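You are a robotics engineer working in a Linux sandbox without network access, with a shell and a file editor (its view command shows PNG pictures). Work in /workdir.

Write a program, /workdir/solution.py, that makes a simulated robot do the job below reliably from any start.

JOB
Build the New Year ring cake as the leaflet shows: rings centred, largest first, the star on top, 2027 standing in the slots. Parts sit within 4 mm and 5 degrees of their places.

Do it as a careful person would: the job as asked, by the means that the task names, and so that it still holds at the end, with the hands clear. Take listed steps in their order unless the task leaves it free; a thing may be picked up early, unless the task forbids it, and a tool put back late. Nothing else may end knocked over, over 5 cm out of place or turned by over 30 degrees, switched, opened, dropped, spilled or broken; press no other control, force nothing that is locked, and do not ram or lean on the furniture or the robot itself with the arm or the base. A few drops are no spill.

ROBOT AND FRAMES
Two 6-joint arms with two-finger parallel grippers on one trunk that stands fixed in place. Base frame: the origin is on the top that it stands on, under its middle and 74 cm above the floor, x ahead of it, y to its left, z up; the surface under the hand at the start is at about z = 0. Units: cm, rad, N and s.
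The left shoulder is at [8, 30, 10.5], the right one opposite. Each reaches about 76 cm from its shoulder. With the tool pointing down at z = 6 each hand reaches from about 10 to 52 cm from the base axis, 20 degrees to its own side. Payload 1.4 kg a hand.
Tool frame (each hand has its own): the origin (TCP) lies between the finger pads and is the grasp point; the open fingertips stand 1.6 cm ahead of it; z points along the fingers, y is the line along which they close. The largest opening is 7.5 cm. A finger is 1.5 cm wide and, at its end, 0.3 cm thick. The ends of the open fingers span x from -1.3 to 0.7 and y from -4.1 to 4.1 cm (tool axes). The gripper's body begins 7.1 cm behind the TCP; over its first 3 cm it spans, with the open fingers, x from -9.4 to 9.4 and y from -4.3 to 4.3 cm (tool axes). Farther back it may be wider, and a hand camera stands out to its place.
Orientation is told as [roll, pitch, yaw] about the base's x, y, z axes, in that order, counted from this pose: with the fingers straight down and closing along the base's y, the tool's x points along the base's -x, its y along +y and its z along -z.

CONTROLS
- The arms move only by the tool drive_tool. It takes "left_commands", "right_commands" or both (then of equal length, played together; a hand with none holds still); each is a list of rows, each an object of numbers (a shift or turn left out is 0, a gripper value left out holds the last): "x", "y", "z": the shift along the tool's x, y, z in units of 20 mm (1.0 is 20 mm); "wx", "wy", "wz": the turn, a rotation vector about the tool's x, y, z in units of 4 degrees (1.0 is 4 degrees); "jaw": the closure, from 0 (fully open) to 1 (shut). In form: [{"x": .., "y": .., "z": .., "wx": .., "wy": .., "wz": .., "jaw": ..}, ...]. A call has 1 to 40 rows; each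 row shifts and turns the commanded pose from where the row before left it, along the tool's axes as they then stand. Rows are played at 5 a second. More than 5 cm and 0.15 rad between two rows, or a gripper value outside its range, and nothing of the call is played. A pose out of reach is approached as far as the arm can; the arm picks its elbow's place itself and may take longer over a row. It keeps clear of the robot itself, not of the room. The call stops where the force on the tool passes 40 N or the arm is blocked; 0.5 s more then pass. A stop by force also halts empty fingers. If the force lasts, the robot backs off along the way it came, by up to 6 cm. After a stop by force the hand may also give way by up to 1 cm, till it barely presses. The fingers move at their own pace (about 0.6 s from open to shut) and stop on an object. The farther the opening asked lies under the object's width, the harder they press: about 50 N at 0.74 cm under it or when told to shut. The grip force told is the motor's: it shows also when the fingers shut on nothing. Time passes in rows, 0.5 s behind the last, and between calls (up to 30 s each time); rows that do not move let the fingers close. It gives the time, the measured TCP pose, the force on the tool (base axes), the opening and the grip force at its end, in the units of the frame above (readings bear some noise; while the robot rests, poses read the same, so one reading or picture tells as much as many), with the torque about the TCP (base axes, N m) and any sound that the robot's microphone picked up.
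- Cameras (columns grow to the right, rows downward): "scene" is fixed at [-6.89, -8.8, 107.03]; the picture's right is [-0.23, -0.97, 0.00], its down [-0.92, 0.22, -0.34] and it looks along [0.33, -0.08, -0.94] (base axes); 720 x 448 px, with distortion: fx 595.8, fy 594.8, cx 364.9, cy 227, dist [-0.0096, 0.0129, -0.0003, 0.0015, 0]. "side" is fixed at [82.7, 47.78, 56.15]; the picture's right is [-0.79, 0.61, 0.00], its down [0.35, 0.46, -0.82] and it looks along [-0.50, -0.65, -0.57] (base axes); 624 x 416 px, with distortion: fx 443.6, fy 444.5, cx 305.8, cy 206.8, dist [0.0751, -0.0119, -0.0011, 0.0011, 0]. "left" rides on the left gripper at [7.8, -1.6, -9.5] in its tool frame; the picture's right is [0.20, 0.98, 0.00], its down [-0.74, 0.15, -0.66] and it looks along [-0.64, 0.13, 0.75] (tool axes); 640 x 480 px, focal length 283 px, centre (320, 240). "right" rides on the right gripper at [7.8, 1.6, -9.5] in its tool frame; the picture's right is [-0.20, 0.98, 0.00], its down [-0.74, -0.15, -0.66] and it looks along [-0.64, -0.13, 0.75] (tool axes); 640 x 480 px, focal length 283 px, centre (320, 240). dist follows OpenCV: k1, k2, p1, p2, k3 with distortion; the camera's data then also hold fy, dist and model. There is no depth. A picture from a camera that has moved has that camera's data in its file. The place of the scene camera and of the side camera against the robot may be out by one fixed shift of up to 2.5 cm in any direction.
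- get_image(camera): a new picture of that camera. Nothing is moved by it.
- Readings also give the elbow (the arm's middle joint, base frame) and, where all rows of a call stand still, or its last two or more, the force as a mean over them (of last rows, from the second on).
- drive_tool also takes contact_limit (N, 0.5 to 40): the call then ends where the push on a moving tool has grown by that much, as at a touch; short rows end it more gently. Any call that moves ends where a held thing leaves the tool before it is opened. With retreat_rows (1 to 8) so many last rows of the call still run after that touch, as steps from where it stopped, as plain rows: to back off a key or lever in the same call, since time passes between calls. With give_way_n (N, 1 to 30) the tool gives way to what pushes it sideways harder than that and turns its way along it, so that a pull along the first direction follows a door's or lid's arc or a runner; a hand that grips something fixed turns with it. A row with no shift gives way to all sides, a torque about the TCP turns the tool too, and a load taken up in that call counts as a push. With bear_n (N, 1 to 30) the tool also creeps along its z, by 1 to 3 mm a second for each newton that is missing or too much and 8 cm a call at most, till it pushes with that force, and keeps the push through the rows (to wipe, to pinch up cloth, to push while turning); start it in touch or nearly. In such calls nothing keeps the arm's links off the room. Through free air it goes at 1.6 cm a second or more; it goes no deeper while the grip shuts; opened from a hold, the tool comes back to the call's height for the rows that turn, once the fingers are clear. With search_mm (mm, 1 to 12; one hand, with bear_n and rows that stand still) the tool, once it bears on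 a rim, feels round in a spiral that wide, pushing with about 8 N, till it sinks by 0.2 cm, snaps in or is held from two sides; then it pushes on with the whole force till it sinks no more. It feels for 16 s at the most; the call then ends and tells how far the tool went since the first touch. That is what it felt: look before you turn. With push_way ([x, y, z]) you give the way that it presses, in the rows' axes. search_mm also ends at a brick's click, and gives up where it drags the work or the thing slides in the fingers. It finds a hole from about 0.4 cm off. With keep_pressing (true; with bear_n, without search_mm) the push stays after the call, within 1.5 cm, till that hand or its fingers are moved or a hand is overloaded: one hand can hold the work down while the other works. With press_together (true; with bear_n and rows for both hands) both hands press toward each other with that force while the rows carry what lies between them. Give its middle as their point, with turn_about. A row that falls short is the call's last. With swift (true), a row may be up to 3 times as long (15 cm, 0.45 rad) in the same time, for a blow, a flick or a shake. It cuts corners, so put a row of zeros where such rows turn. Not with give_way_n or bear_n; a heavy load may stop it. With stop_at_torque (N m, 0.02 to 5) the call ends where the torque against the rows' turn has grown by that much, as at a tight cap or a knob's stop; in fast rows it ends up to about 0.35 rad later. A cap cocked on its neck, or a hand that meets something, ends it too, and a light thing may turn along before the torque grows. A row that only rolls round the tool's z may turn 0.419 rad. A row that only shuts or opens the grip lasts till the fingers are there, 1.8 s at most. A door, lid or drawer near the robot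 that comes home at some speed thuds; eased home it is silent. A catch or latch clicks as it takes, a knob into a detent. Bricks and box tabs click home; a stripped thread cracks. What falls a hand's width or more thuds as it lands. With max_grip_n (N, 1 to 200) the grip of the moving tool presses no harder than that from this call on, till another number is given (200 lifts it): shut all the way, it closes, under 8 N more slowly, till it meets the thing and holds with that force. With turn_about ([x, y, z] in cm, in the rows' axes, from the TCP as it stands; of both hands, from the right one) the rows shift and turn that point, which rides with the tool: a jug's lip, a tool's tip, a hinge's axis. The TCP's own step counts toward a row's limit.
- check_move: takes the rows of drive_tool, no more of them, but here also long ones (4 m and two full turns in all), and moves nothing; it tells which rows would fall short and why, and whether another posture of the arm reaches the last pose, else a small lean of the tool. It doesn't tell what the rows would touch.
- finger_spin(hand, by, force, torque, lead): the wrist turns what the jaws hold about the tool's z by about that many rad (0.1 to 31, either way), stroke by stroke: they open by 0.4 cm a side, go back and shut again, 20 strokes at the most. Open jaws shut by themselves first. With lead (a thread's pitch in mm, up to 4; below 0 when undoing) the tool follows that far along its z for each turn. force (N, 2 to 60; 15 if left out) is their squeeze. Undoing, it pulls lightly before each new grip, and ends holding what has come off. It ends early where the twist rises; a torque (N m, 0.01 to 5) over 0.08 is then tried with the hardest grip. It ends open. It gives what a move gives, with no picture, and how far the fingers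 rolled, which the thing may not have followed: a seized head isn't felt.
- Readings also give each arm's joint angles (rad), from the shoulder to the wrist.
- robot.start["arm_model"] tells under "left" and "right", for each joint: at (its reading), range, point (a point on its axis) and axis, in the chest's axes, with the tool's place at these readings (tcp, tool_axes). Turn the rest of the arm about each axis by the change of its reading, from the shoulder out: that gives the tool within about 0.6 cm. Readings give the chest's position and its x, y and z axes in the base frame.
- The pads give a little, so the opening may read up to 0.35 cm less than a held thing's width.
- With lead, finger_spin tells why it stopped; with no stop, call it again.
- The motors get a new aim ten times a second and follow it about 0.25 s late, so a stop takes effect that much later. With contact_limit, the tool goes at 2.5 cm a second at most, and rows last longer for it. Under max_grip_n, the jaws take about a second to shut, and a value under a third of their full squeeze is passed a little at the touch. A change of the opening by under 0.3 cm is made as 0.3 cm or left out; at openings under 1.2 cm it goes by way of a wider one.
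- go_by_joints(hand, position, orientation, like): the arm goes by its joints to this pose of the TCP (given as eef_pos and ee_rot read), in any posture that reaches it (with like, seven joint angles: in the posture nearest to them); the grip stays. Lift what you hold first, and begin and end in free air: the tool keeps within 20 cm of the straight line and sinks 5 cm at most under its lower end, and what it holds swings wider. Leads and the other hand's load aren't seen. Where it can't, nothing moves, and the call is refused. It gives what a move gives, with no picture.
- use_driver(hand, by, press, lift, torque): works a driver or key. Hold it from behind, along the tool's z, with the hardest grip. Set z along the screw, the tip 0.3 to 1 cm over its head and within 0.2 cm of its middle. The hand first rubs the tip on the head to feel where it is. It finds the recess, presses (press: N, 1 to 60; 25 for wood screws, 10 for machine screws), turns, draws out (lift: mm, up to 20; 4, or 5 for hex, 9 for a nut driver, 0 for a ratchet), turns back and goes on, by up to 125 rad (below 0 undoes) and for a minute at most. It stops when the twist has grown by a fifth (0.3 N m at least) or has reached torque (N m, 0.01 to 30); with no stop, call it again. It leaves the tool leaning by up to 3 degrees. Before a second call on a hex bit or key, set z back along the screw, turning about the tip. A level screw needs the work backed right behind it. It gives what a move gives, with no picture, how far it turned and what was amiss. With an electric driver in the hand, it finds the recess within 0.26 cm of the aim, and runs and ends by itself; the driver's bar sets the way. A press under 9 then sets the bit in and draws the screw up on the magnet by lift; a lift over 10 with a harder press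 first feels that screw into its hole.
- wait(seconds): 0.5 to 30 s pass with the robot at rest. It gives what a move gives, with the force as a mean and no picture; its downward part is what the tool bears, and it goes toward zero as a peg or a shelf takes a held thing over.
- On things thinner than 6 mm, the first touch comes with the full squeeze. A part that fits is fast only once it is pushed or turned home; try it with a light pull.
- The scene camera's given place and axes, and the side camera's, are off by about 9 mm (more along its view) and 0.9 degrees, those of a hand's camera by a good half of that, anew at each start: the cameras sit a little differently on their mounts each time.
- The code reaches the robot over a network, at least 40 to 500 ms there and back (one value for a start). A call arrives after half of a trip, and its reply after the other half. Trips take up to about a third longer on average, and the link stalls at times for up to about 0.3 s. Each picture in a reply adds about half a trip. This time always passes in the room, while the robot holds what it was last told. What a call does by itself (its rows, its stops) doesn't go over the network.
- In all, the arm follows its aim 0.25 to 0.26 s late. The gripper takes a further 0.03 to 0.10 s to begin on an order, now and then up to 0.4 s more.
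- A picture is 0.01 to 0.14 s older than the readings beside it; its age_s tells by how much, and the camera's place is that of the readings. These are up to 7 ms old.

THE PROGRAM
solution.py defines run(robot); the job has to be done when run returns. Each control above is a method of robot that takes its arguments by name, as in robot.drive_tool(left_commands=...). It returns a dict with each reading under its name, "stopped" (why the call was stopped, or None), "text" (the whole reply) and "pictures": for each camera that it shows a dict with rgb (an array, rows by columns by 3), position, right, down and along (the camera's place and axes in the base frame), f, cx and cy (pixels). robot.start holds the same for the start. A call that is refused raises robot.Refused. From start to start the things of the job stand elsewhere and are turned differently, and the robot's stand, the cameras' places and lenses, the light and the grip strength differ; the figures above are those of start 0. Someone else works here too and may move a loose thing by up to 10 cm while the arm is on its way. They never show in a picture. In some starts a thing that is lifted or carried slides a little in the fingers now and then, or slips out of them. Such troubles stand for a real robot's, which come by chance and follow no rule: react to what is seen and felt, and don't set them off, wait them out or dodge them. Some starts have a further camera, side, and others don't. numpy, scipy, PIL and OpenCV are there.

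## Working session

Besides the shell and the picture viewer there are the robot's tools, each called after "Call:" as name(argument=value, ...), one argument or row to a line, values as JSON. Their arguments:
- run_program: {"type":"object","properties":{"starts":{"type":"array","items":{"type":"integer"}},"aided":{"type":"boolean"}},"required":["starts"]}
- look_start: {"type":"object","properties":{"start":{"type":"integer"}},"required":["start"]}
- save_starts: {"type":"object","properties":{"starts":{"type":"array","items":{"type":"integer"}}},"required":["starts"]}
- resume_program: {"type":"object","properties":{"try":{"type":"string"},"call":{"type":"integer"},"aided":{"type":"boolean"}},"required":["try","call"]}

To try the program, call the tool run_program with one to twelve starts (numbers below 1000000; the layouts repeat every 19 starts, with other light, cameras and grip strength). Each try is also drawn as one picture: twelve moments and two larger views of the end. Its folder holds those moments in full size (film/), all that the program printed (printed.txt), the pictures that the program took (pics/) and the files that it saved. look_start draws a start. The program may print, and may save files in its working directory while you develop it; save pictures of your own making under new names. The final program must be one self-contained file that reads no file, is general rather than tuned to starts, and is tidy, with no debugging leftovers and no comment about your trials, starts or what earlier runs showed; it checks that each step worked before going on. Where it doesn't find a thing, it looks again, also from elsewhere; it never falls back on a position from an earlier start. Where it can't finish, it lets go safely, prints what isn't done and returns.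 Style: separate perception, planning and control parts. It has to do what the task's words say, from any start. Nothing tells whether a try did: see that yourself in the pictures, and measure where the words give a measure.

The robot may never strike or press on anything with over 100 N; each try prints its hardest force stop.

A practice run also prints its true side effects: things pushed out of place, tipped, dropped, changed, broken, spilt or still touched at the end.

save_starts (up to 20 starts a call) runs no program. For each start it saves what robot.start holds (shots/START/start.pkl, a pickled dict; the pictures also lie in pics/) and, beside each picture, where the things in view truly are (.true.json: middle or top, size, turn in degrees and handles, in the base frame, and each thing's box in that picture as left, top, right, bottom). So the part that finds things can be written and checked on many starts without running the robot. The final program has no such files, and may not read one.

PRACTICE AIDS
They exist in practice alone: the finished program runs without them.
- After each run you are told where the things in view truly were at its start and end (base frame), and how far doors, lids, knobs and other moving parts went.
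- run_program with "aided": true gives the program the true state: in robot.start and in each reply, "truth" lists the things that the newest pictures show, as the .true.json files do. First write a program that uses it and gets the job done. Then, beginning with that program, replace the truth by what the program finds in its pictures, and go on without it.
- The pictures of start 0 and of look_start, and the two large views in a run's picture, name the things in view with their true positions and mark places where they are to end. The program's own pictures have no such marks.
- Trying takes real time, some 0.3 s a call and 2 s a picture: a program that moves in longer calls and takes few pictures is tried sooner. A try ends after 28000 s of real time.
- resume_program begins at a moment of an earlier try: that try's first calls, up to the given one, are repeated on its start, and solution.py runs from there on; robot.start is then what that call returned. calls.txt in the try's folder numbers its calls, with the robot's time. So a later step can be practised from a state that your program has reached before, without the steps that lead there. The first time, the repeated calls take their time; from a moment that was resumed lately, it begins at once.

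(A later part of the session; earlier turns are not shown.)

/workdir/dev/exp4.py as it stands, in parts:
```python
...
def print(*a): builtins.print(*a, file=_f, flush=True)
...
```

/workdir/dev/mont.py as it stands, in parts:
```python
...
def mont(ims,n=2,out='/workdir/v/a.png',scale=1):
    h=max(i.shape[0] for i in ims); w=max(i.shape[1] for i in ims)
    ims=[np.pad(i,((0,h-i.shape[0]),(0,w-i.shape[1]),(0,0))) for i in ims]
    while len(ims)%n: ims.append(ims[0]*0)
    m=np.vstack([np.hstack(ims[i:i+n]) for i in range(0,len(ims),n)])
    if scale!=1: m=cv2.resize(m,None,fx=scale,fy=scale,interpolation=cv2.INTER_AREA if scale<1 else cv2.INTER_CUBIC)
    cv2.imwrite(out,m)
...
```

```bash
cd /workdir; ls; ls dev runs; cat dev/kin.py; cat dev/arm0.py; cat dev/vis0.py
```

```text
dev
pics
runs
shots
solution.py
start0
v
dev:
a1.py
a10.py
a2.py
a3.py
a4.py
a5.py
a6.py
a7.py
a8.py
a9.py
arm0.py
cal1.pkl
exp1.py
exp2.py
exp3.py
exp4.py
finger.pkl
kin.py
mont.py
s16.pkl
vis0.py

runs:
002_start2
003_start0
004_start11
004_start2
004_start3
005_start16
006_start4
import numpy as np, time, pickle, math
from scipy.spatial.transform import Rotation as Rot
R0 = np.diag([-1.0, 1.0, -1.0])
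JI = [0, 1, 3, 4, 5, 6]
def rotv(v): return Rot.from_rotvec(v).as_matrix()
def logr(R): return Rot.from_matrix(R).as_rotvec()
def rpy(r, p, y): return Rot.from_euler('xyz', [r, p, y]).as_matrix() @ R0
def to_rpy(R): return Rot.from_matrix(R @ R0).as_euler('xyz')
def axrot(a, t):
    K = np.array([[0, -a[2], a[1]], [a[2], 0, -a[0]], [-a[1], a[0], 0]])
    return np.eye(3) + math.sin(t) * K + (1 - math.cos(t)) * K @ K
class Kin:
    def __init__(s, start, side):
        m = start['arm_model'][side]
        c = np.array([0, 0, 10.5])
        s.q0 = np.array(m['at'])[JI]
        s.lo, s.hi = np.array(m['range'])[JI].T
        s.pt = np.array(m['point'])[JI] + c
        s.ax = np.array(m['axis'])[JI]; s.ax /= np.linalg.norm(s.ax, axis=1)[:, None]
        s.p0 = np.array(m['tcp']) + c
        s.R0 = Rot.from_matrix(np.array(m['tool_axes']).T).as_matrix()
    def fk(s, q, full=False):
        R = np.eye(3); t = np.zeros(3); P = []; A = []
        for i in range(6):
            P.append(R @ s.pt[i] + t); A.append(R @ s.ax[i])
            Ri = axrot(s.ax[i], q[i] - s.q0[i])
            t = R @ (s.pt[i] - Ri @ s.pt[i]) + t; R = R @ Ri
        if full: return R @ s.p0 + t, R @ s.R0, np.array(P), np.array(A)
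        return R @ s.p0 + t, R @ s.R0
    def ik(s, p, R, q=None, n=40):
        q = s.q0.copy() if q is None else q.copy()
        for k in range(n):
            pp, RR, P, A = s.fk(q, True)
            e = np.r_[p - pp, 20 * logr(R @ RR.T)]
            if np.linalg.norm(e) < 1e-3: break
            J = np.vstack([np.cross(A, pp - P).T, 20 * A.T])
            dq = np.linalg.solve(J.T @ J + 0.5 * np.eye(6), J.T @ e)
            q = np.clip(q + dq * min(1, 0.5 / np.abs(dq).max()), s.lo, s.hi)
        return q, np.linalg.norm(e)
class Arm:
    def __init__(s, robot, side, log):
        s.r = robot; s.side = side; s.log = log
        s.k = Kin(robot.start, side)
        s.read(robot.start); s.cp, s.cR = s.p.copy(), s.R.copy()
        pc = robot.start['pictures'][side]
        s.tc = s.R.T @ (pc['position'] - s.p)
        s.Rc = s.R.T @ np.array([pc['right'], pc['down'], pc['along']]).T
    def read(s, o):
        s.o = o
        s.p = np.array(o[s.side + '_eef_pos'], float); s.R = rpy(*o[s.side + '_ee_rot'])
    def drive(s, rows, **kw):
        t = time.time()
        o = s.r.drive_tool(**{s.side + '_commands': rows}, **kw)
        s.read(o)
        print('T %.1f real %.1f' % (o['time'], time.time() - t), s.p, np.round(o[s.side + '_ee_rot'], 3), o[s.side + '_ft_force'], o[s.side + '_gripper_width'], o[s.side + '_grip_force'], o['stopped'])
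        return o
    def rows(s, p0, R0_, p, R, step=3.0, astep=0.14):
        w = logr(R0_.T @ R)
        n = max(1, int(np.ceil(max(np.linalg.norm(p - p0) / step, np.linalg.norm(w) / astep))))
        out = []
        for i in range(n):
            Ri = R0_ @ rotv(w * i / n)
            d = Ri.T @ (p - p0) / n / 2; a = w / n / np.radians(4)
            out.append(dict(x=d[0], y=d[1], z=d[2], wx=a[0], wy=a[1], wz=a[2]))
        return [{k: float(v) for k, v in r.items()} for r in out]
    def go(s, p, R, step=3.0, **kw):
        p = np.array(p, float)
        print('go', p.round(2), np.round(to_rpy(R), 3))
        o = s.drive(s.rows(s.cp, s.cR, p, R, step) + [{'x': 0.0}], **kw)
        s.cp, s.cR = p, R
        return o
    def pic(s, tag, cam=None):
        o = s.r.get_image(camera=cam or s.side)
        s.log.append(dict(tag=tag, side=s.side, read=s.o, pic=o['pictures'][cam or s.side], cp=s.cp, cR=s.cR, keys=list(o)))
    def aim(s, X, R, d, px=(320, 120)):
        v = np.array([(px[0] - 320) / 283, (px[1] - 240) / 283, 1]); v /= np.linalg.norm(v)
        return np.array(X) - R @ (s.tc + s.Rc @ v * d)
    def ok(s, p, R):
        q, e = s.k.ik(np.array(p, float), R)
        return e < 0.01 and (q - s.k.lo).min() > 0.05 and (s.k.hi - q).min() > 0.05
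import cv2, numpy as np
from kin import *
from scipy.optimize import least_squares
def T_of(R,p):
    T=np.eye(4); T[:3,:3]=R; T[:3,3]=p; return T
def inv(T): return T_of(T[:3,:3].T,-T[:3,:3].T@T[:3,3])
def app(T,X): return X@T[:3,:3].T+T[:3,3]
def dT(x): return T_of(rotv(x[3:6]),x[:3])
def camT(pic):
    R=Rot.from_matrix(np.array([pic['right'],pic['down'],pic['along']]).T).as_matrix()
    return T_of(R,pic['position'])
def proj(Xc): return Xc[...,:2]/np.maximum(Xc[...,2:],0.5)*283+[319.5,239.5]
def samp(F,uv):
    return cv2.remap(F,uv[...,0].astype('f4'),uv[...,1].astype('f4'),cv2.INTER_LINEAR,borderMode=cv2.BORDER_REPLICATE)
def warm(rgb):
    f=rgb.astype('f4')
    return cv2.GaussianBlur((f[...,0]-f[...,2]),(0,0),0.7), cv2.GaussianBlur((f[...,0]-f[...,2])/(f[...,0]+f[...,2]+20),(0,0),0.7)
def find_edges(F,uv,n,L,thr):
    s=np.arange(-L-2,L+2.01,0.5)
    P=samp(F,uv[:,None]+n[:,None]*s[None,:,None])
    G=P[:,4:]-P[:,:-4]; s=s[2:-2]
    k=np.clip(G.argmax(1),1,len(s)-2); i=np.arange(len(k))
    a,b,c=G[i,k-1],G[i,k],G[i,k+1]
    d=s[k]+0.5*np.clip(0.5*(a-c)/np.minimum(a-2*b+c,-1e-9),-1,1)
    return d,(b>thr)&(np.abs(d)<L+.5)
def board_contour(g,C):
    """board frame: origin at the slab's centre on the table. returns X, tangent, sign(warm side is right/left)"""
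    rad,off,h=g
    X=[];N=[];K=[]
    a=np.linspace(0,2*np.pi,120,endpoint=False)
    e=np.c_[np.cos(a),np.sin(a),0*a]
    X.append(e*rad+[off,0,h]);N.append(-e);K.append(0*a)
    for nx,ny in((1,0),(-1,0),(0,1),(0,-1)):
        u=np.linspace(-.96,.96,40)
        n=np.array([nx,ny,0.]);t=np.array([-ny,nx,0.])
        P=(n+u[:,None]*t)*[12.5,11,0]
        vis=(C-P[0])@n>0
        P[:,2]=0 if vis else h
        X.append(P);N.append(np.tile(n,(40,1)));K.append(np.full(40,2 if vis else 1))
    return np.vstack(X),np.vstack(N),np.concatenate(K)
def normals(T,X,N,Tn):
    uv=proj(app(T,X));t=proj(app(T,X+.01*Tn))-uv;t/=np.linalg.norm(t,axis=1)[:,None]+1e-12
    n=np.c_[t[:,1],-t[:,0]]
    n*=np.sign(((proj(app(T,X+.01*N))-uv)*n).sum(1))[:,None]
    return uv,n
def fmask(side):
    m=np.zeros((480,640),'u1')
    P=np.array([[(243,205),(95,400),(95,480),(575,480),(575,330),(400,178),(380,190),(425,400),(275,365),(262,215)]])
    if side=='left': P[...,0]=640-P[...,0]; P[...,1]-=5
    cv2.fillPoly(m,P,1); return m
def fit_board(pic,Tcb,g,side,Ls=(25,15,8,4,3,2)):
    D,W=warm(pic['rgb']); m=fmask(side)
    for L in Ls:
        X,N,K=board_contour(g,inv(Tcb)[:3,3]); Tn=np.cross([0,0,1.],N)
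        uv,n=normals(Tcb,X,N,Tn)
        ok=(uv[:,0]>3)&(uv[:,0]<636)&(uv[:,1]>3)&(uv[:,1]<476)
        ok&=samp(m,uv[None])[0]==0
        d,good=find_edges(D if L<5 else W,uv,n,L,8 if L<5 else .05); ok&=good
        tg=uv+n*d[:,None]
        f=lambda x:((proj(app(Tcb@dT(x),X[ok]))-tg[ok])*n[ok]).sum(1)
        r=least_squares(f,np.zeros(6),loss='cauchy',f_scale=max(.4,L/5),x_scale=[1,1,1,.05,.05,.05])
        Tcb=Tcb@dT(r.x)
    return Tcb,dict(X=X[ok],K=K[ok],n=n[ok],tg=tg[ok],r=r.fun,N=N[ok])
```

```bash
cd /workdir; cat dev/a4.py; cat dev/a5.py; cat dev/a6.py; cat dev/a8.py; cat dev/mont.py
```

```text
from vis0 import *
from mont import mont
np.set_printoptions(precision=2,suppress=True,linewidth=170)
S=[pickle.load(open(f'../shots/{s}/start.pkl','rb')) for s in range(19)]
Rr=Rot.from_matrix([[-0.2028,-0.7382,-0.6433],[0.9792,-0.153,-0.1332],[0.0001,-0.657,0.7539]]).as_matrix()
Mn={'right':T_of(Rr,[7.8,1.6,-9.45]),'left':T_of(np.diag([1,-1,1])@Rr@np.diag([-1,1,1]),[7.8,-1.6,-9.45])}
# vertices: 0 tip inner,1 tip outer,2 knee,3 shoulder,4 heel,5 back; far finger then near finger
px={0:[(-1,7.5,245.5,214),(1,7.5,404,185),(1,0,322,199.5)],1:[(-1,7.5,239.5,214),(1,7.5,410,184),(-1,0,318.5,200),(1,0,325.5,199)],
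2:[(-1,7.5,217,253),(1,7.5,440,217),(-1,0,310,240),(1,0,340,237)],3:[(-1,7.5,140,343),(1,7.5,567,307),(1,1.5,441,320),(-1,1.5,240,334)],
4:[(-1,7.5,253.5,230),(1,7.5,404,203)],5:[(-1,7.5,265,373),(1,7.5,440,375)]}
V=[]
for i in range(6):
    f=lambda X:np.r_[np.concatenate([(proj(app(inv(Mn['right']),(X+[0,w/2,0])*[1,sg,1]))-(u,v))*([1,1] if (i<5 or sg<0) else [0,0]) for sg,w,u,v in px[i]]),X[1]*100*(i in(0,4,5))]
    s=least_squares(f,np.zeros(3));V.append(s.x);print(s.x,s.fun)
V=np.array(V)
E=[(0,1,2),(1,2,6),(2,3,14),(0,4,4),(4,5,14)]
def pts(V,w):
    X=[];Tn=[];N=[]
    for sg in (-1,1):
        for a,b,n in E:
            u=(np.arange(n)+.5)/n*.8+.1
            P=V[a]+u[:,None]*(V[b]-V[a]);X.append((P+[0,w/2,0])*[1,sg,1]);Tn.append(np.tile((V[b]-V[a])*[1,sg,1],(n,1)))
            N.append(np.tile([0,0,1.] if (a,b)==(0,1) else [0,sg*(1. if a in(1,2) else -1.),0],(n,1)))
    return np.vstack(X),np.vstack(Tn),np.vstack(N)
def lum(rgb): return cv2.GaussianBlur(rgb.max(2).astype('f4'),(0,0),.6)
def fit(items,M,V,Ls):
    F=[lum(r) for r,w in items];M0=M
    for L in Ls:
        ms=[]
        for Fi,(r,w) in zip(F,items):
            X,Tn,N=pts(V,w);uv,n=normals(inv(M),X,N,Tn)
            d,ok=find_edges(np.log(np.minimum(Fi,130)+10) if L>5 else Fi,uv,n,L,.1 if L>5 else 15)
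            ms.append((w,ok,n[ok],(uv+n*d[:,None])[ok],X[ok]))
        XX,nn,tt=[np.vstack([m[i] for m in ms]) for i in (4,2,3)]
        k=6 if L<5 else 3
        g=lambda x:((proj(app(inv(M@dT(np.r_[x,np.zeros(6-k)])),XX))-tt)*nn).sum(1)
        s=least_squares(g,np.zeros(k),loss='cauchy',f_scale=max(.4,L/6),x_scale=[1,1,1,.1,.1,.1][:k]);M=M@dT(np.r_[s.x,np.zeros(6-k)])
    return M,ms,s.fun
G=[]
for run in ['004_start2','004_start3','004_start11']:
    D=pickle.load(open(f'../runs/{run}/log.pkl','rb'))
    for side in ('left','right'):
        L=[e for e in D['log'] if e['side']==side]
        G.append((side,[(e['pic']['rgb'],e['read'][side+'_gripper_width']) for e in L[-12:] if e['read'][side+'_gripper_width']>4]))
Ms=[Mn[s] for s,_ in G]
for it in range(3):
    R=[(side,)+fit(items,M,V,(25,12,6,6) if it==0 else (6,3)) for (side,items),M in zip(G,Ms)]
    def h(x):
        W=V+x[:18].reshape(-1,3);o=[W[[0,4,5],1]*300,x[:18]*3];P={w:pts(W,w)[0] for w in set(w for r in R for w,*_ in r[2])}
        for i,(side,M,ms,_) in enumerate(R):
            Mi=M@dT(x[18+6*i:24+6*i]);Ti=inv(Mi)
            o+=[((proj(app(Ti,P[w][ok]))-t)*n).sum(1) for w,ok,n,t,_ in ms]
        o=np.concatenate(o);o=np.sign(o)*.5*np.sqrt(np.log1p((o/.5)**2))
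        d=[inv(Mn[r[0]])@r[1]@dT(x[18+6*i:24+6*i]) for i,r in enumerate(R)]
        return np.r_[o,np.ravel([np.r_[e[:3,3]/.4,logr(e[:3,:3])/.006] for e in d])*.5]
    s=least_squares(h,np.zeros(18+6*len(R)),max_nfev=12,x_scale='jac');V=V+s.x[:18].reshape(-1,3)
    Ms=[r[1]@dT(s.x[18+6*i:24+6*i]) for i,r in enumerate(R)]
    print(len(R),np.median(np.abs(s.fun)))
print(V)
print(np.array([np.r_[(inv(Mn[side])@M)[:3,3],np.degrees(logr(Mn[side][:3,:3].T@M[:3,:3]))] for (side,_),M in zip(G,Ms)]))
R=[(side,)+fit([(d['pictures'][side]['rgb'],7.5)],Mn[side],V,(25,12,6,6,3,2)) for d in S for side in ('left','right')]
print([round(float((np.abs(r[3])<.7).sum()/80),2) for r in R])
Dm=np.array([np.r_[M[:3,3]-Mn[side][:3,3],np.degrees(logr(Mn[side][:3,:3].T@M[:3,:3]))] for side,M,_,r in R if (np.abs(r)<.7).sum()>55]);print(len(Dm),Dm.mean(0),Dm.std(0),np.abs(Dm).max(0))
pickle.dump((V,Mn),open('finger.pkl','wb'))
from vis0 import *
import vis0
np.set_printoptions(precision=2,suppress=True,linewidth=170)
src=open('a4.py').read()
exec(src[src.index('E=[(0,1,2)'):src.index('G=[]')])
fitf=fit
V,Mn=pickle.load(open('finger.pkl','rb'))
exec(open('a2.py').read().split('for run,o')[0].split("'rb'))")[1])
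g=(8.7,2.5,0.92)
def lin(rgb): return ((rgb/255.)**2.2*255).astype('f4')
def warm2(rgb):
    f=lin(rgb); h=rgb.astype('f4')
    return cv2.GaussianBlur((f[...,0]-f[...,2]),(0,0),0.7), cv2.GaussianBlur((h[...,0]-h[...,2])/(h[...,0]+h[...,2]+20),(0,0),0.7)
vis0.warm=warm2
sets=[]
for run in ['004_start2','004_start3','004_start11','005_start16']:
  D=pickle.load(open(f'../runs/{run}/log.pkl','rb'))
  B=[t for t in D['start']['truth'] if 'board' in t['name']][0]
  Tb=T_of(rotv([0,0,np.radians(B['yaw']+90)]),[*B['centre'][:2],0])
  for side in ('left','right'):
    L=[e for e in D['log'] if e['side']==side and e['tag']!='jaw']
    M,_,r=fitf([(e['pic']['rgb'],7.5) for e in L[-8:]],Mn[side],V,(25,12,6,6,3,2))
    k=Kin(D['start'],side)
    for e in L:
        q=np.array(e['read'][side+'_joint angles'])[JI]
        e['q']=k.ik(np.array(e['read'][side+'_eef_pos']),rpy(*e['read'][side+'_ee_rot']),q)[0]; e['G']=grav(k,e['q'])
    sets.append(dict(run=run,side=side,L=L,M=M,k=k,Tb=Tb,x=np.zeros(26),truth=D['start']['truth']))
sig=np.r_[[.03]*3,[.003]*3,[.05]*6,[.004]*6,.03,.03,.005,[.01]*5]
def tool(s,x,e):
    p,R=s['k'].fk(e['q']+x[6:12]+x[12:18]*e['G']+np.r_[0,x[21:26]]*np.tanh(e['G']/.05)); return T_of(R,p)
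def model(s,x,e,gz=np.zeros(3)):
    return dT(np.r_[x[18:20],0,0,0,x[20]])@tool(s,x,e)@dT(np.r_[gz,0,0,0])@s['M']@dT(x[:6])
def resid(s,x,gz):
    o=[]
    for e in s['L']:
        if 'T' in e:
            d=inv(e['T'])@inv(model(s,x,e,gz))@s['Tb']; o.append(e['W']@np.r_[d[:3,3],logr(d[:3,:3])])
    return np.ravel(o)
gz=np.zeros(3)
for it in range(3):
    for s in sets:
        for e in s['L']:
            e.pop('T',0)
            try: T,m=fit_board(e['pic'],inv(model(s,s['x'],e,gz))@s['Tb'],g,s['side'],(25,15,8,4,3,2) if it==0 else (8,4,3,2))
            except Exception: continue
            ok=np.abs(m['r'])<.6
            if ok.sum()>(110 if it==0 else 60) and np.median(np.abs(m['r']))<.25:
                f=lambda x:((proj(app(T@dT(x),m['X'][ok]))-m['tg'][ok])*m['n'][ok]).sum(1)
                J=np.array([(f(d*1e-5)-f(d*0))/1e-5 for d in np.eye(6)]).T
                C=np.linalg.inv(J.T@J/1.**2+1e-6*np.eye(6))+np.diag([.03]*3+[.001]*3)**2
                e['T']=T;e['W']=np.linalg.cholesky(np.linalg.inv(C)).T
    def F(y): return np.concatenate([np.r_[resid(s,y[3+26*i:29+26*i],y[:3]),y[3+26*i:29+26*i]/sig] for i,s in enumerate(sets)]+[y[:3]/.3])
    if it==2:
        r=least_squares(F,np.r_[gz,np.ravel([s['x'] for s in sets])],x_scale=np.r_[[.3]*3,np.tile(sig,len(sets))],loss='soft_l1',f_scale=2,max_nfev=6);gz=r.x[:3]
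        for i,s in enumerate(sets): s['x']=r.x[3+26*i:29+26*i]
    else:
        for s in sets: s['x']=least_squares(lambda x:np.r_[resid(s,x,gz),x/sig],s['x'],x_scale=sig,loss='soft_l1',f_scale=2).x
print('gauge',gz)
for s in sets:
    E=[];x=s['x']
    for e in s['L']:
        e['Tm']=model(s,x,e,gz)
        if 'T' in e:
            Tt=s['Tb']@inv(e['T']);tip=np.array([0,0,13.]);E.append(np.r_[10*(app(Tt,tip)-app(e['Tm'],tip)),np.degrees(logr(Tt[:3,:3]@e['Tm'][:3,:3].T))])
    if E: print(s['run'],s['side'],len(E),'med',np.median(np.abs(E),0),'chi',np.sqrt(np.mean(resid(s,x,gz)**2)).round(2),'\n   m',x[:3],np.degrees(x[3:6]),'off',np.degrees(x[6:12]),'comp',np.degrees(x[13:17]),'play',np.degrees(x[21:]))
pickle.dump(sets[-2:],open('s16.pkl','wb'))
from vis0 import *
from mont import mont
sl,sr=pickle.load(open('s16.pkl','rb'))
def cam(s,e,best=True): return s['Tb']@inv(e['T']) if ('T' in e and best) else e['Tm']
def rect(e,Tc,O,U,Vv,ur,vr,res,grid=1):
    u=np.arange(*ur,1/res);v=np.arange(vr[1],vr[0],-1/res)
    X=np.array(O)+u[None,:,None]*np.array(U)+v[:,None,None]*np.array(Vv)
    uv=proj(app(inv(Tc),X)).astype('f4')
    im=cv2.remap(e['pic']['rgb'][:,:,::-1].copy(),uv[...,0],uv[...,1],cv2.INTER_CUBIC)
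    for a in np.arange(np.ceil(ur[0]),ur[1],grid):
        x=int(round((a-ur[0])*res));cv2.putText(im,'%g'%a,(x-5,12),0,.4,(0,255,0),1)
        for b in np.arange(np.ceil(vr[0]),vr[1],grid): cv2.circle(im,(x,int(round((vr[1]-b)*res))),1,(0,0,255),-1)
    for b in np.arange(np.ceil(vr[0]),vr[1],grid): cv2.putText(im,'%g'%b,(0,int(round((vr[1]-b)*res))+4),0,.4,(0,255,0),1)
    return im
if __name__=='__main__':
    ims=[]
    for i,z in ((1,1.9),(1,.92),(2,1.9),(3,1.9),(3,.92)):
        e=sr['L'][i];Tc=cam(sr,e);print(i,'T' in e,(Tc[:3,3]-[41.5,-21,0]).round(1))
        ims.append(rect(e,Tc,[41.5,-21,z],[0,-1,0],[1,0,0],(-11.5,11.5),(-12.6,-8),70))
    mont(ims,1)
from vis0 import *
from mont import mont
import json,glob
np.set_printoptions(precision=2,suppress=True,linewidth=170)
def truth(s):
    T={}
    for f in glob.glob(f'../shots/{s}/pics/*.true.json'):
        for t in json.load(open(f))['things']: T[(t['name'],tuple(t['centre']),tuple(t['size']))]=t
    return list(T.values())
def pr(p,X):
    Xc=app(inv(camT(p)),X);x=Xc[...,:2]/Xc[...,2:];r2=(x**2).sum(-1,keepdims=True);k=p['dist']
    return x*(1+k[0]*r2+k[1]*r2**2)*[p['f'],p['fy']]+[p['cx']-.5,p['cy']-.5]
if __name__=='__main__':
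  ims=[]
  for s in range(19):
    d=pickle.load(open(f'../shots/{s}/start.pkl','rb'));p=d['pictures']['scene']
    xs=np.arange(70,-10,-.2);ys=np.arange(70,-90,-.2)
    X=np.stack(np.broadcast_arrays(xs[:,None],ys[None],1.0),-1);uv=pr(p,X).astype('f4')
    im=cv2.remap(p['rgb'][:,:,::-1].copy(),uv[...,0],uv[...,1],cv2.INTER_CUBIC)
    for t in truth(s):
        c=t['centre'];cv2.circle(im,(int((70-c[1])*5),int((70-c[0])*5)),2,(255,0,0),-1)
    if s in(0,2,6,12,15,18):
        for x in range(0,70,10):
            cv2.putText(im,str(x),(0,(70-x)*5),0,.4,(0,255,0))
            for y in range(-80,70,10): cv2.circle(im,((70-y)*5,(70-x)*5),1,(0,0,255),-1);cv2.putText(im,str(y),((70-y)*5-8,395),0,.4,(0,255,0))
        ims.append(im)
    f=np.log(p['rgb'].astype('f4')+4);a=f[...,0]-f[...,1];b=f[...,1]-f[...,2];l=f.mean(2)
    B=[t for t in truth(s) if 'board' in t['name']][0]['centre']
    r=[t for t in truth(s) if t['size'][0]==10.0][0]['centre']
    def at(x,y,z=1): 
        u=pr(p,np.array([x,y,z*1.])).astype(int);return [np.median(m[u[1]-2:u[1]+3,u[0]-2:u[0]+3]) for m in (a,b,l)]
    hi=(l>np.percentile(l,60))&(np.abs(a)<.15)&(np.abs(b)<.2)
    print(s,'tray',np.array(at(r[0]-10,r[1]-8)),'slate',np.array(at(B[0]-6,B[1]+8)),'gold',np.array(at(B[0]+2,B[1]+4)),'wood',np.array(at(10,-10,0)),'wb',np.array([np.median(a[hi]),np.median(b[hi])]))
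  mont(ims,2)
import sys,cv2,numpy as np
def mont(ims,n=2,out='/workdir/v/a.png',scale=1):
    h=max(i.shape[0] for i in ims); w=max(i.shape[1] for i in ims)
    ims=[np.pad(i,((0,h-i.shape[0]),(0,w-i.shape[1]),(0,0))) for i in ims]
    while len(ims)%n: ims.append(ims[0]*0)
    m=np.vstack([np.hstack(ims[i:i+n]) for i in range(0,len(ims),n)])
    if scale!=1: m=cv2.resize(m,None,fx=scale,fy=scale,interpolation=cv2.INTER_AREA if scale<1 else cv2.INTER_CUBIC)
    cv2.imwrite(out,m)
if __name__=='__main__':
    ims=[]
    for f in sys.argv[3:]:
        i=cv2.imread(f); cv2.putText(i,f.split('/')[-1],(5,i.shape[0]-8),0,0.7,(0,255,0),2); ims.append(i)
    mont(ims,int(sys.argv[1]),scale=float(sys.argv[2]))
```

View /workdir/start0/pics/000_scene.png

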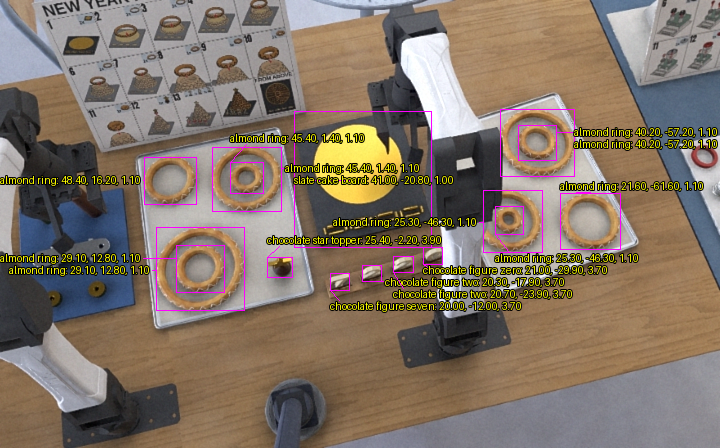

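```bash
cd /workdir; ls runs/005_start16 runs/005_start16/pics runs/003_start0 runs/003_start0/pics; cat runs/005_start16/calls.txt | head -20; cat shots/0/pics/000_scene.true.json | head -c 3000; cat dev/a2.py; cat dev/a10.py
```

```text
runs/003_start0:
calls.txt
film
film.png
log.pkl
pics
printed.txt
solution.py

runs/003_start0/pics:
000_left.json
000_left.png
000_right.json
000_right.png
000_scene.json
000_scene.png
000_side.json
000_side.png
027_right.json
027_right.png
029_right.json
029_right.png
032_right.json
032_right.png
034_right.json
034_right.png
037_right.json
037_right.png
039_right.json
039_right.png

runs/005_start16:
calls.txt
film
film.png
log.pkl
pics
printed.txt
solution.py
trace.txt

runs/005_start16/pics:
000_left.json
000_left.png
000_right.json
000_right.png
000_scene.json
000_scene.png
000_side.json
000_side.png
005_right.json
005_right.png
010_right.json
010_right.png
015_right.json
015_right.png
021_right.json
021_right.png
026_right.json
026_right.png
031_right.json
031_right.png
035_right.json
035_right.png
040_right.json
040_right.png
045_right.json
045_right.png
050_right.json
050_right.png
054_right.json
054_right.png
059_right.json
059_right.png
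064_right.json
064_right.png
069_right.json
069_right.png
074_right.json
074_right.png
079_right.json
079_right.png
084_right.json
084_right.png
088_right.json
088_right.png
096_left.json
096_left.png
100_left.json
100_left.png
105_left.json
105_left.png
1 1.6 s drive_tool
2 2.6 s drive_tool
3 3.8 s drive_tool
4 4.9 s drive_tool
5 5.0 s get_image
6 6.2 s drive_tool
7 7.4 s drive_tool
8 8.8 s drive_tool
9 8.8 s get_image
10 10.2 s drive_tool
11 13.4 s drive_tool
12 14.8 s drive_tool
13 14.9 s get_image
14 16.3 s drive_tool
15 21.7 s drive_tool
16 23.1 s drive_tool
17 23.1 s get_image
18 24.5 s drive_tool
19 25.9 s drive_tool
20 27.1 s drive_tool
{"time_s": 0.0, "things": [{"name": "slate cake board", "centre": [41.0, -20.8, 1.0], "size": [22.0, 25.0, 1.9], "yaw": -89.0, "tilt": 0, "foot_top_z": [0.0, 1.9], "box": [294, 111, 431, 247]}, {"name": "almond ring", "centre": [29.1, 12.8, 1.1], "size": [16.0, 16.0, 1.4], "yaw": -90.0, "tilt": 0, "foot_top_z": [0.4, 1.8], "box": [156, 227, 244, 310]}, {"name": "almond ring", "centre": [40.2, -57.2, 1.1], "size": [14.8, 14.8, 1.4], "yaw": -83.0, "tilt": 0, "foot_top_z": [0.4, 1.8], "box": [500, 109, 574, 176]}, {"name": "almond ring", "centre": [45.4, 1.4, 1.1], "size": [13.6, 13.6, 1.4], "yaw": -90.0, "tilt": 0, "foot_top_z": [0.4, 1.8], "box": [212, 147, 281, 211]}, {"name": "almond ring", "centre": [25.3, -46.3, 1.1], "size": [12.4, 12.4, 1.4], "yaw": -83.0, "tilt": 0, "foot_top_z": [0.4, 1.8], "box": [483, 190, 542, 252]}, {"name": "almond ring", "centre": [21.6, -61.6, 1.1], "size": [11.2, 11.2, 1.4], "yaw": -83.0, "tilt": 0, "foot_top_z": [0.4, 1.8], "box": [560, 193, 620, 249]}, {"name": "almond ring", "centre": [48.4, 16.2, 1.1], "size": [10.0, 10.0, 1.4], "yaw": -90.0, "tilt": 0, "foot_top_z": [0.4, 1.8], "box": [144, 157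, 196, 204]}, {"name": "almond ring", "centre": [29.1, 12.8, 1.1], "size": [8.8, 8.8, 1.4], "yaw": -90.0, "tilt": 0, "foot_top_z": [0.4, 1.8], "box": [176, 245, 224, 292]}, {"name": "almond ring", "centre": [40.2, -57.2, 1.1], "size": [7.6, 7.6, 1.4], "yaw": -83.0, "tilt": 0, "foot_top_z": [0.4, 1.8], "box": [518, 125, 556, 160]}, {"name": "almond ring", "centre": [45.4, 1.4, 1.1], "size": [6.4, 6.4, 1.4], "yaw": -90.0, "tilt": 0, "foot_top_z": [0.4, 1.8], "box": [230, 162, 263, 193]}, {"name": "almond ring", "centre": [25.3, -46.3, 1.1], "size": [5.2, 5.2, 1.4], "yaw": -83.0, "tilt": 0, "foot_top_z": [0.4, 1.8], "box": [495, 206, 523, 234]}, {"name": "chocolate star topper", "centre": [25.4, -2.2, 3.9], "size": [4.4, 3.4, 6.9], "yaw": -90.0, "tilt": 0, "foot_top_z": [0.4, 7.3], "box": [267, 257, 292, 277]}, {"name": "chocolate figure two", "centre": [20.3, -17.9, 3.7], "size": [3.5, 0.8, 5.8], "yaw": -87.0, "tilt": 0, "foot_top_z": [0.8, 6.6], "box": [362, 265, 381, 281]}, {"name": "chocolate figure zero", "centre": [21.0, -29.9, 3.7], "size": [3.4, 0.8, 5.9], "yaw": -87.0, "tilt": 0, "foot_top_z": [0.8, 6.7], "box": [423, 247, 442, 264]}, {"name": "chocolate figure two", "centre": [20.7, -23.9, 3.7], "size": [3.5, 0.8, 5.8], "yaw": -87.0, "tilt": 0, "foot_top_z": [0.8, 6.6], "box": [393, 256, 413, 272]}, {"name": "chocolate figure seven", "centre": [20.0, -12.0, 3.7], "size": [3.5, 0.8, 5.8], "yaw": -87.0, "tilt": 0, "foot_top_z": [0.8, 6.6], "box": [330, 273, 349, 290]}]}from vis0 import *
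import sys
np.set_printoptions(precision=2,suppress=True,linewidth=170)
out=pickle.load(open('cal1.pkl','rb'))
def grav(k,q):
    p,R,P,A=k.fk(q,True)
    pts=[(P[1]+P[2])/2,(P[2]+P[3])/2,P[4],p+R@[-3,0,-11]]; ms=[1.4,1.0,.4,.8]; js=[1,2,3,5]
    t=np.zeros(6)
    for X,m,j in zip(pts,ms,js):
        for i in range(j+1): t[i]+=A[i]@np.cross((X-P[i])/100,[0,0,-9.81*m])
    return t
for run,o in out.items():
  for side in ('left','right'):
    k=Kin(o['start'],side)
    R=[r for r in o['res'] if r['side']==side and np.median(np.abs(r['m']['r']))<.2 and (np.abs(r['m']['r'])<.5).sum()>110]
    Q=[np.array(r['read'][side+'_joint angles'])[JI] for r in R]
    Tr=[T_of(rpy(*r['read'][side+'_ee_rot']),r['read'][side+'_eef_pos']) for r in R]
    M=[inv(t)@r['Tc'] for t,r in zip(Tr,R)]
    Q=[k.ik(t[:3,3],t[:3,:3],q)[0] for t,q in zip(Tr,Q)]
    G=[grav(k,q) for q in Q]
    for mode in ('mount','off','comp','comp+play'):
        def model(x,i):
            q=Q[i]+(x[6:12] if mode!='mount' else 0)
            if 'comp' in mode: q=q+x[12:18]*G[i]
            if 'play' in mode: q=q+x[18:24]*np.tanh(G[i]/.05)
            p,Rr=k.fk(q)
            return T_of(Rr,p)@M[0]@dT(x[:6])
        def err(x):
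            E=[]
            for i,r in enumerate(R):
                Tt=o['Tb']@dT(np.r_[x[24:26],0,0,0,x[26]])@inv(r['T']); Tm=model(x,i)
                tip=np.array([0,0,13.])
                E.append(np.r_[app(Tt,tip)-app(Tm,tip),logr(Tt[:3,:3]@Tm[:3,:3].T)])
            return np.array(E)
        sig=np.r_[[.5]*3,[.01]*3,[.05]*6,[.02]*6,[.02]*6,.03,.03,.005]
        s=least_squares(lambda x:np.r_[(err(x)/[.1,.1,.1,.005,.005,.005]).ravel(),x/sig],np.zeros(27),x_scale=sig,loss='soft_l1',f_scale=2)
        E=err(s.x)
        print(run,side,len(R),mode,'rms mm',10*np.sqrt((E[:,:3]**2).mean(0)),'deg',np.degrees(np.sqrt((E[:,3:]**2).mean(0))))
    x=s.x;print('   mount',x[:3],np.degrees(x[3:6]),'off',np.degrees(x[6:12]),'\n   comp',np.degrees(x[12:18]),'play',np.degrees(x[18:24]),'G',np.mean(G,0),np.std(G,0))
from vis0 import *
np.set_printoptions(precision=1,suppress=True,linewidth=170)
D=pickle.load(open('../runs/006_start4/log.pkl','rb'));L=D['log']
C=np.array([e['qs'][-1] for e in L])*1000;Q=np.array([e['q'] for e in L])*1000;tags=np.array([e['tag'] for e in L])
im=np.full((900,1800,3),255,'u1')
for h,sl in enumerate((slice(0,61),slice(74,135))):
    c,q=C[sl],Q[sl]
    for j in range(6):
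        lag=(c-q)[:,j];dq=np.diff(q[:,j]);out=''
        for name in('dahl','ep'):
            def pred(x,dq):
                b,d,s=x;l=lag[:-1]-b
                if name=='dahl': t=d*np.sign(dq);return b+t+(l-t)*np.exp(-np.abs(dq)/s)
                return b+np.clip(l+dq*d/s,-d,d)
            def inv_(x):
                lo,hi=np.full(60,-300.),np.full(60,300.)
                for _ in range(40):
                    m=(lo+hi)/2;f=q[:-1,j]+m+pred(x,m)-c[1:,j];lo=np.where(f<0,m,lo);hi=np.where(f<0,hi,m)
                return m
            s=least_squares(lambda x:inv_(x)-dq,[0,10,3.],loss='soft_l1',diff_step=1e-3);r=s.fun
            small=np.abs(inv_(s.x))<4
            out+=f' {name} {s.x} rms {r.std():.1f} med {np.median(np.abs(r)):.1f} small {r[small].std():.1f} |'
        print(h,j,out)
        for i in range(60):
            sg=np.sign(c[i+1,j]-c[i,j]); b=s.x[0]
            cv2.circle(im,(int(300*j+20+min(270,8*sg*dq[i])),int(450*h+300-12*sg*(lag[i+1]-b))),3,(0,0,255) if sg*(lag[i]-b)>0 else (255,0,0),-1)
        cv2.line(im,(300*j+20,450*h+300),(300*j+290,450*h+300),(0,0,0));cv2.line(im,(300*j+20,450*h+60),(300*j+20,450*h+420),(0,0,0))
cv2.imwrite('../v/a.png',im)
```

```bash
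cd /workdir/dev; python3 -c "
import pickle,cv2
from mont import mont
D=pickle.load(open('../runs/005_start16/log.pkl','rb'))
L=[e for e in D['log'] if e['side']=='right']
print([(i,e['tag']) for i,e in enumerate(L)])
mont([L[i]['pic']['rgb'][:,:,::-1].copy() for i in (1,5,11,15,16,17)],3)
"
```

```text
[(0, 'slots'), (1, 'slots'), (2, 'slots'), (3, 'slots'), (4, 'figs'), (5, 'figs'), (6, 'figs'), (7, 'figs'), (8, 'figs'), (9, 'figs'), (10, 'star'), (11, 'star'), (12, 'star'), (13, 'star'), (14, 'star'), (15, 'ring'), (16, 'ring'), (17, 'ring')]
```

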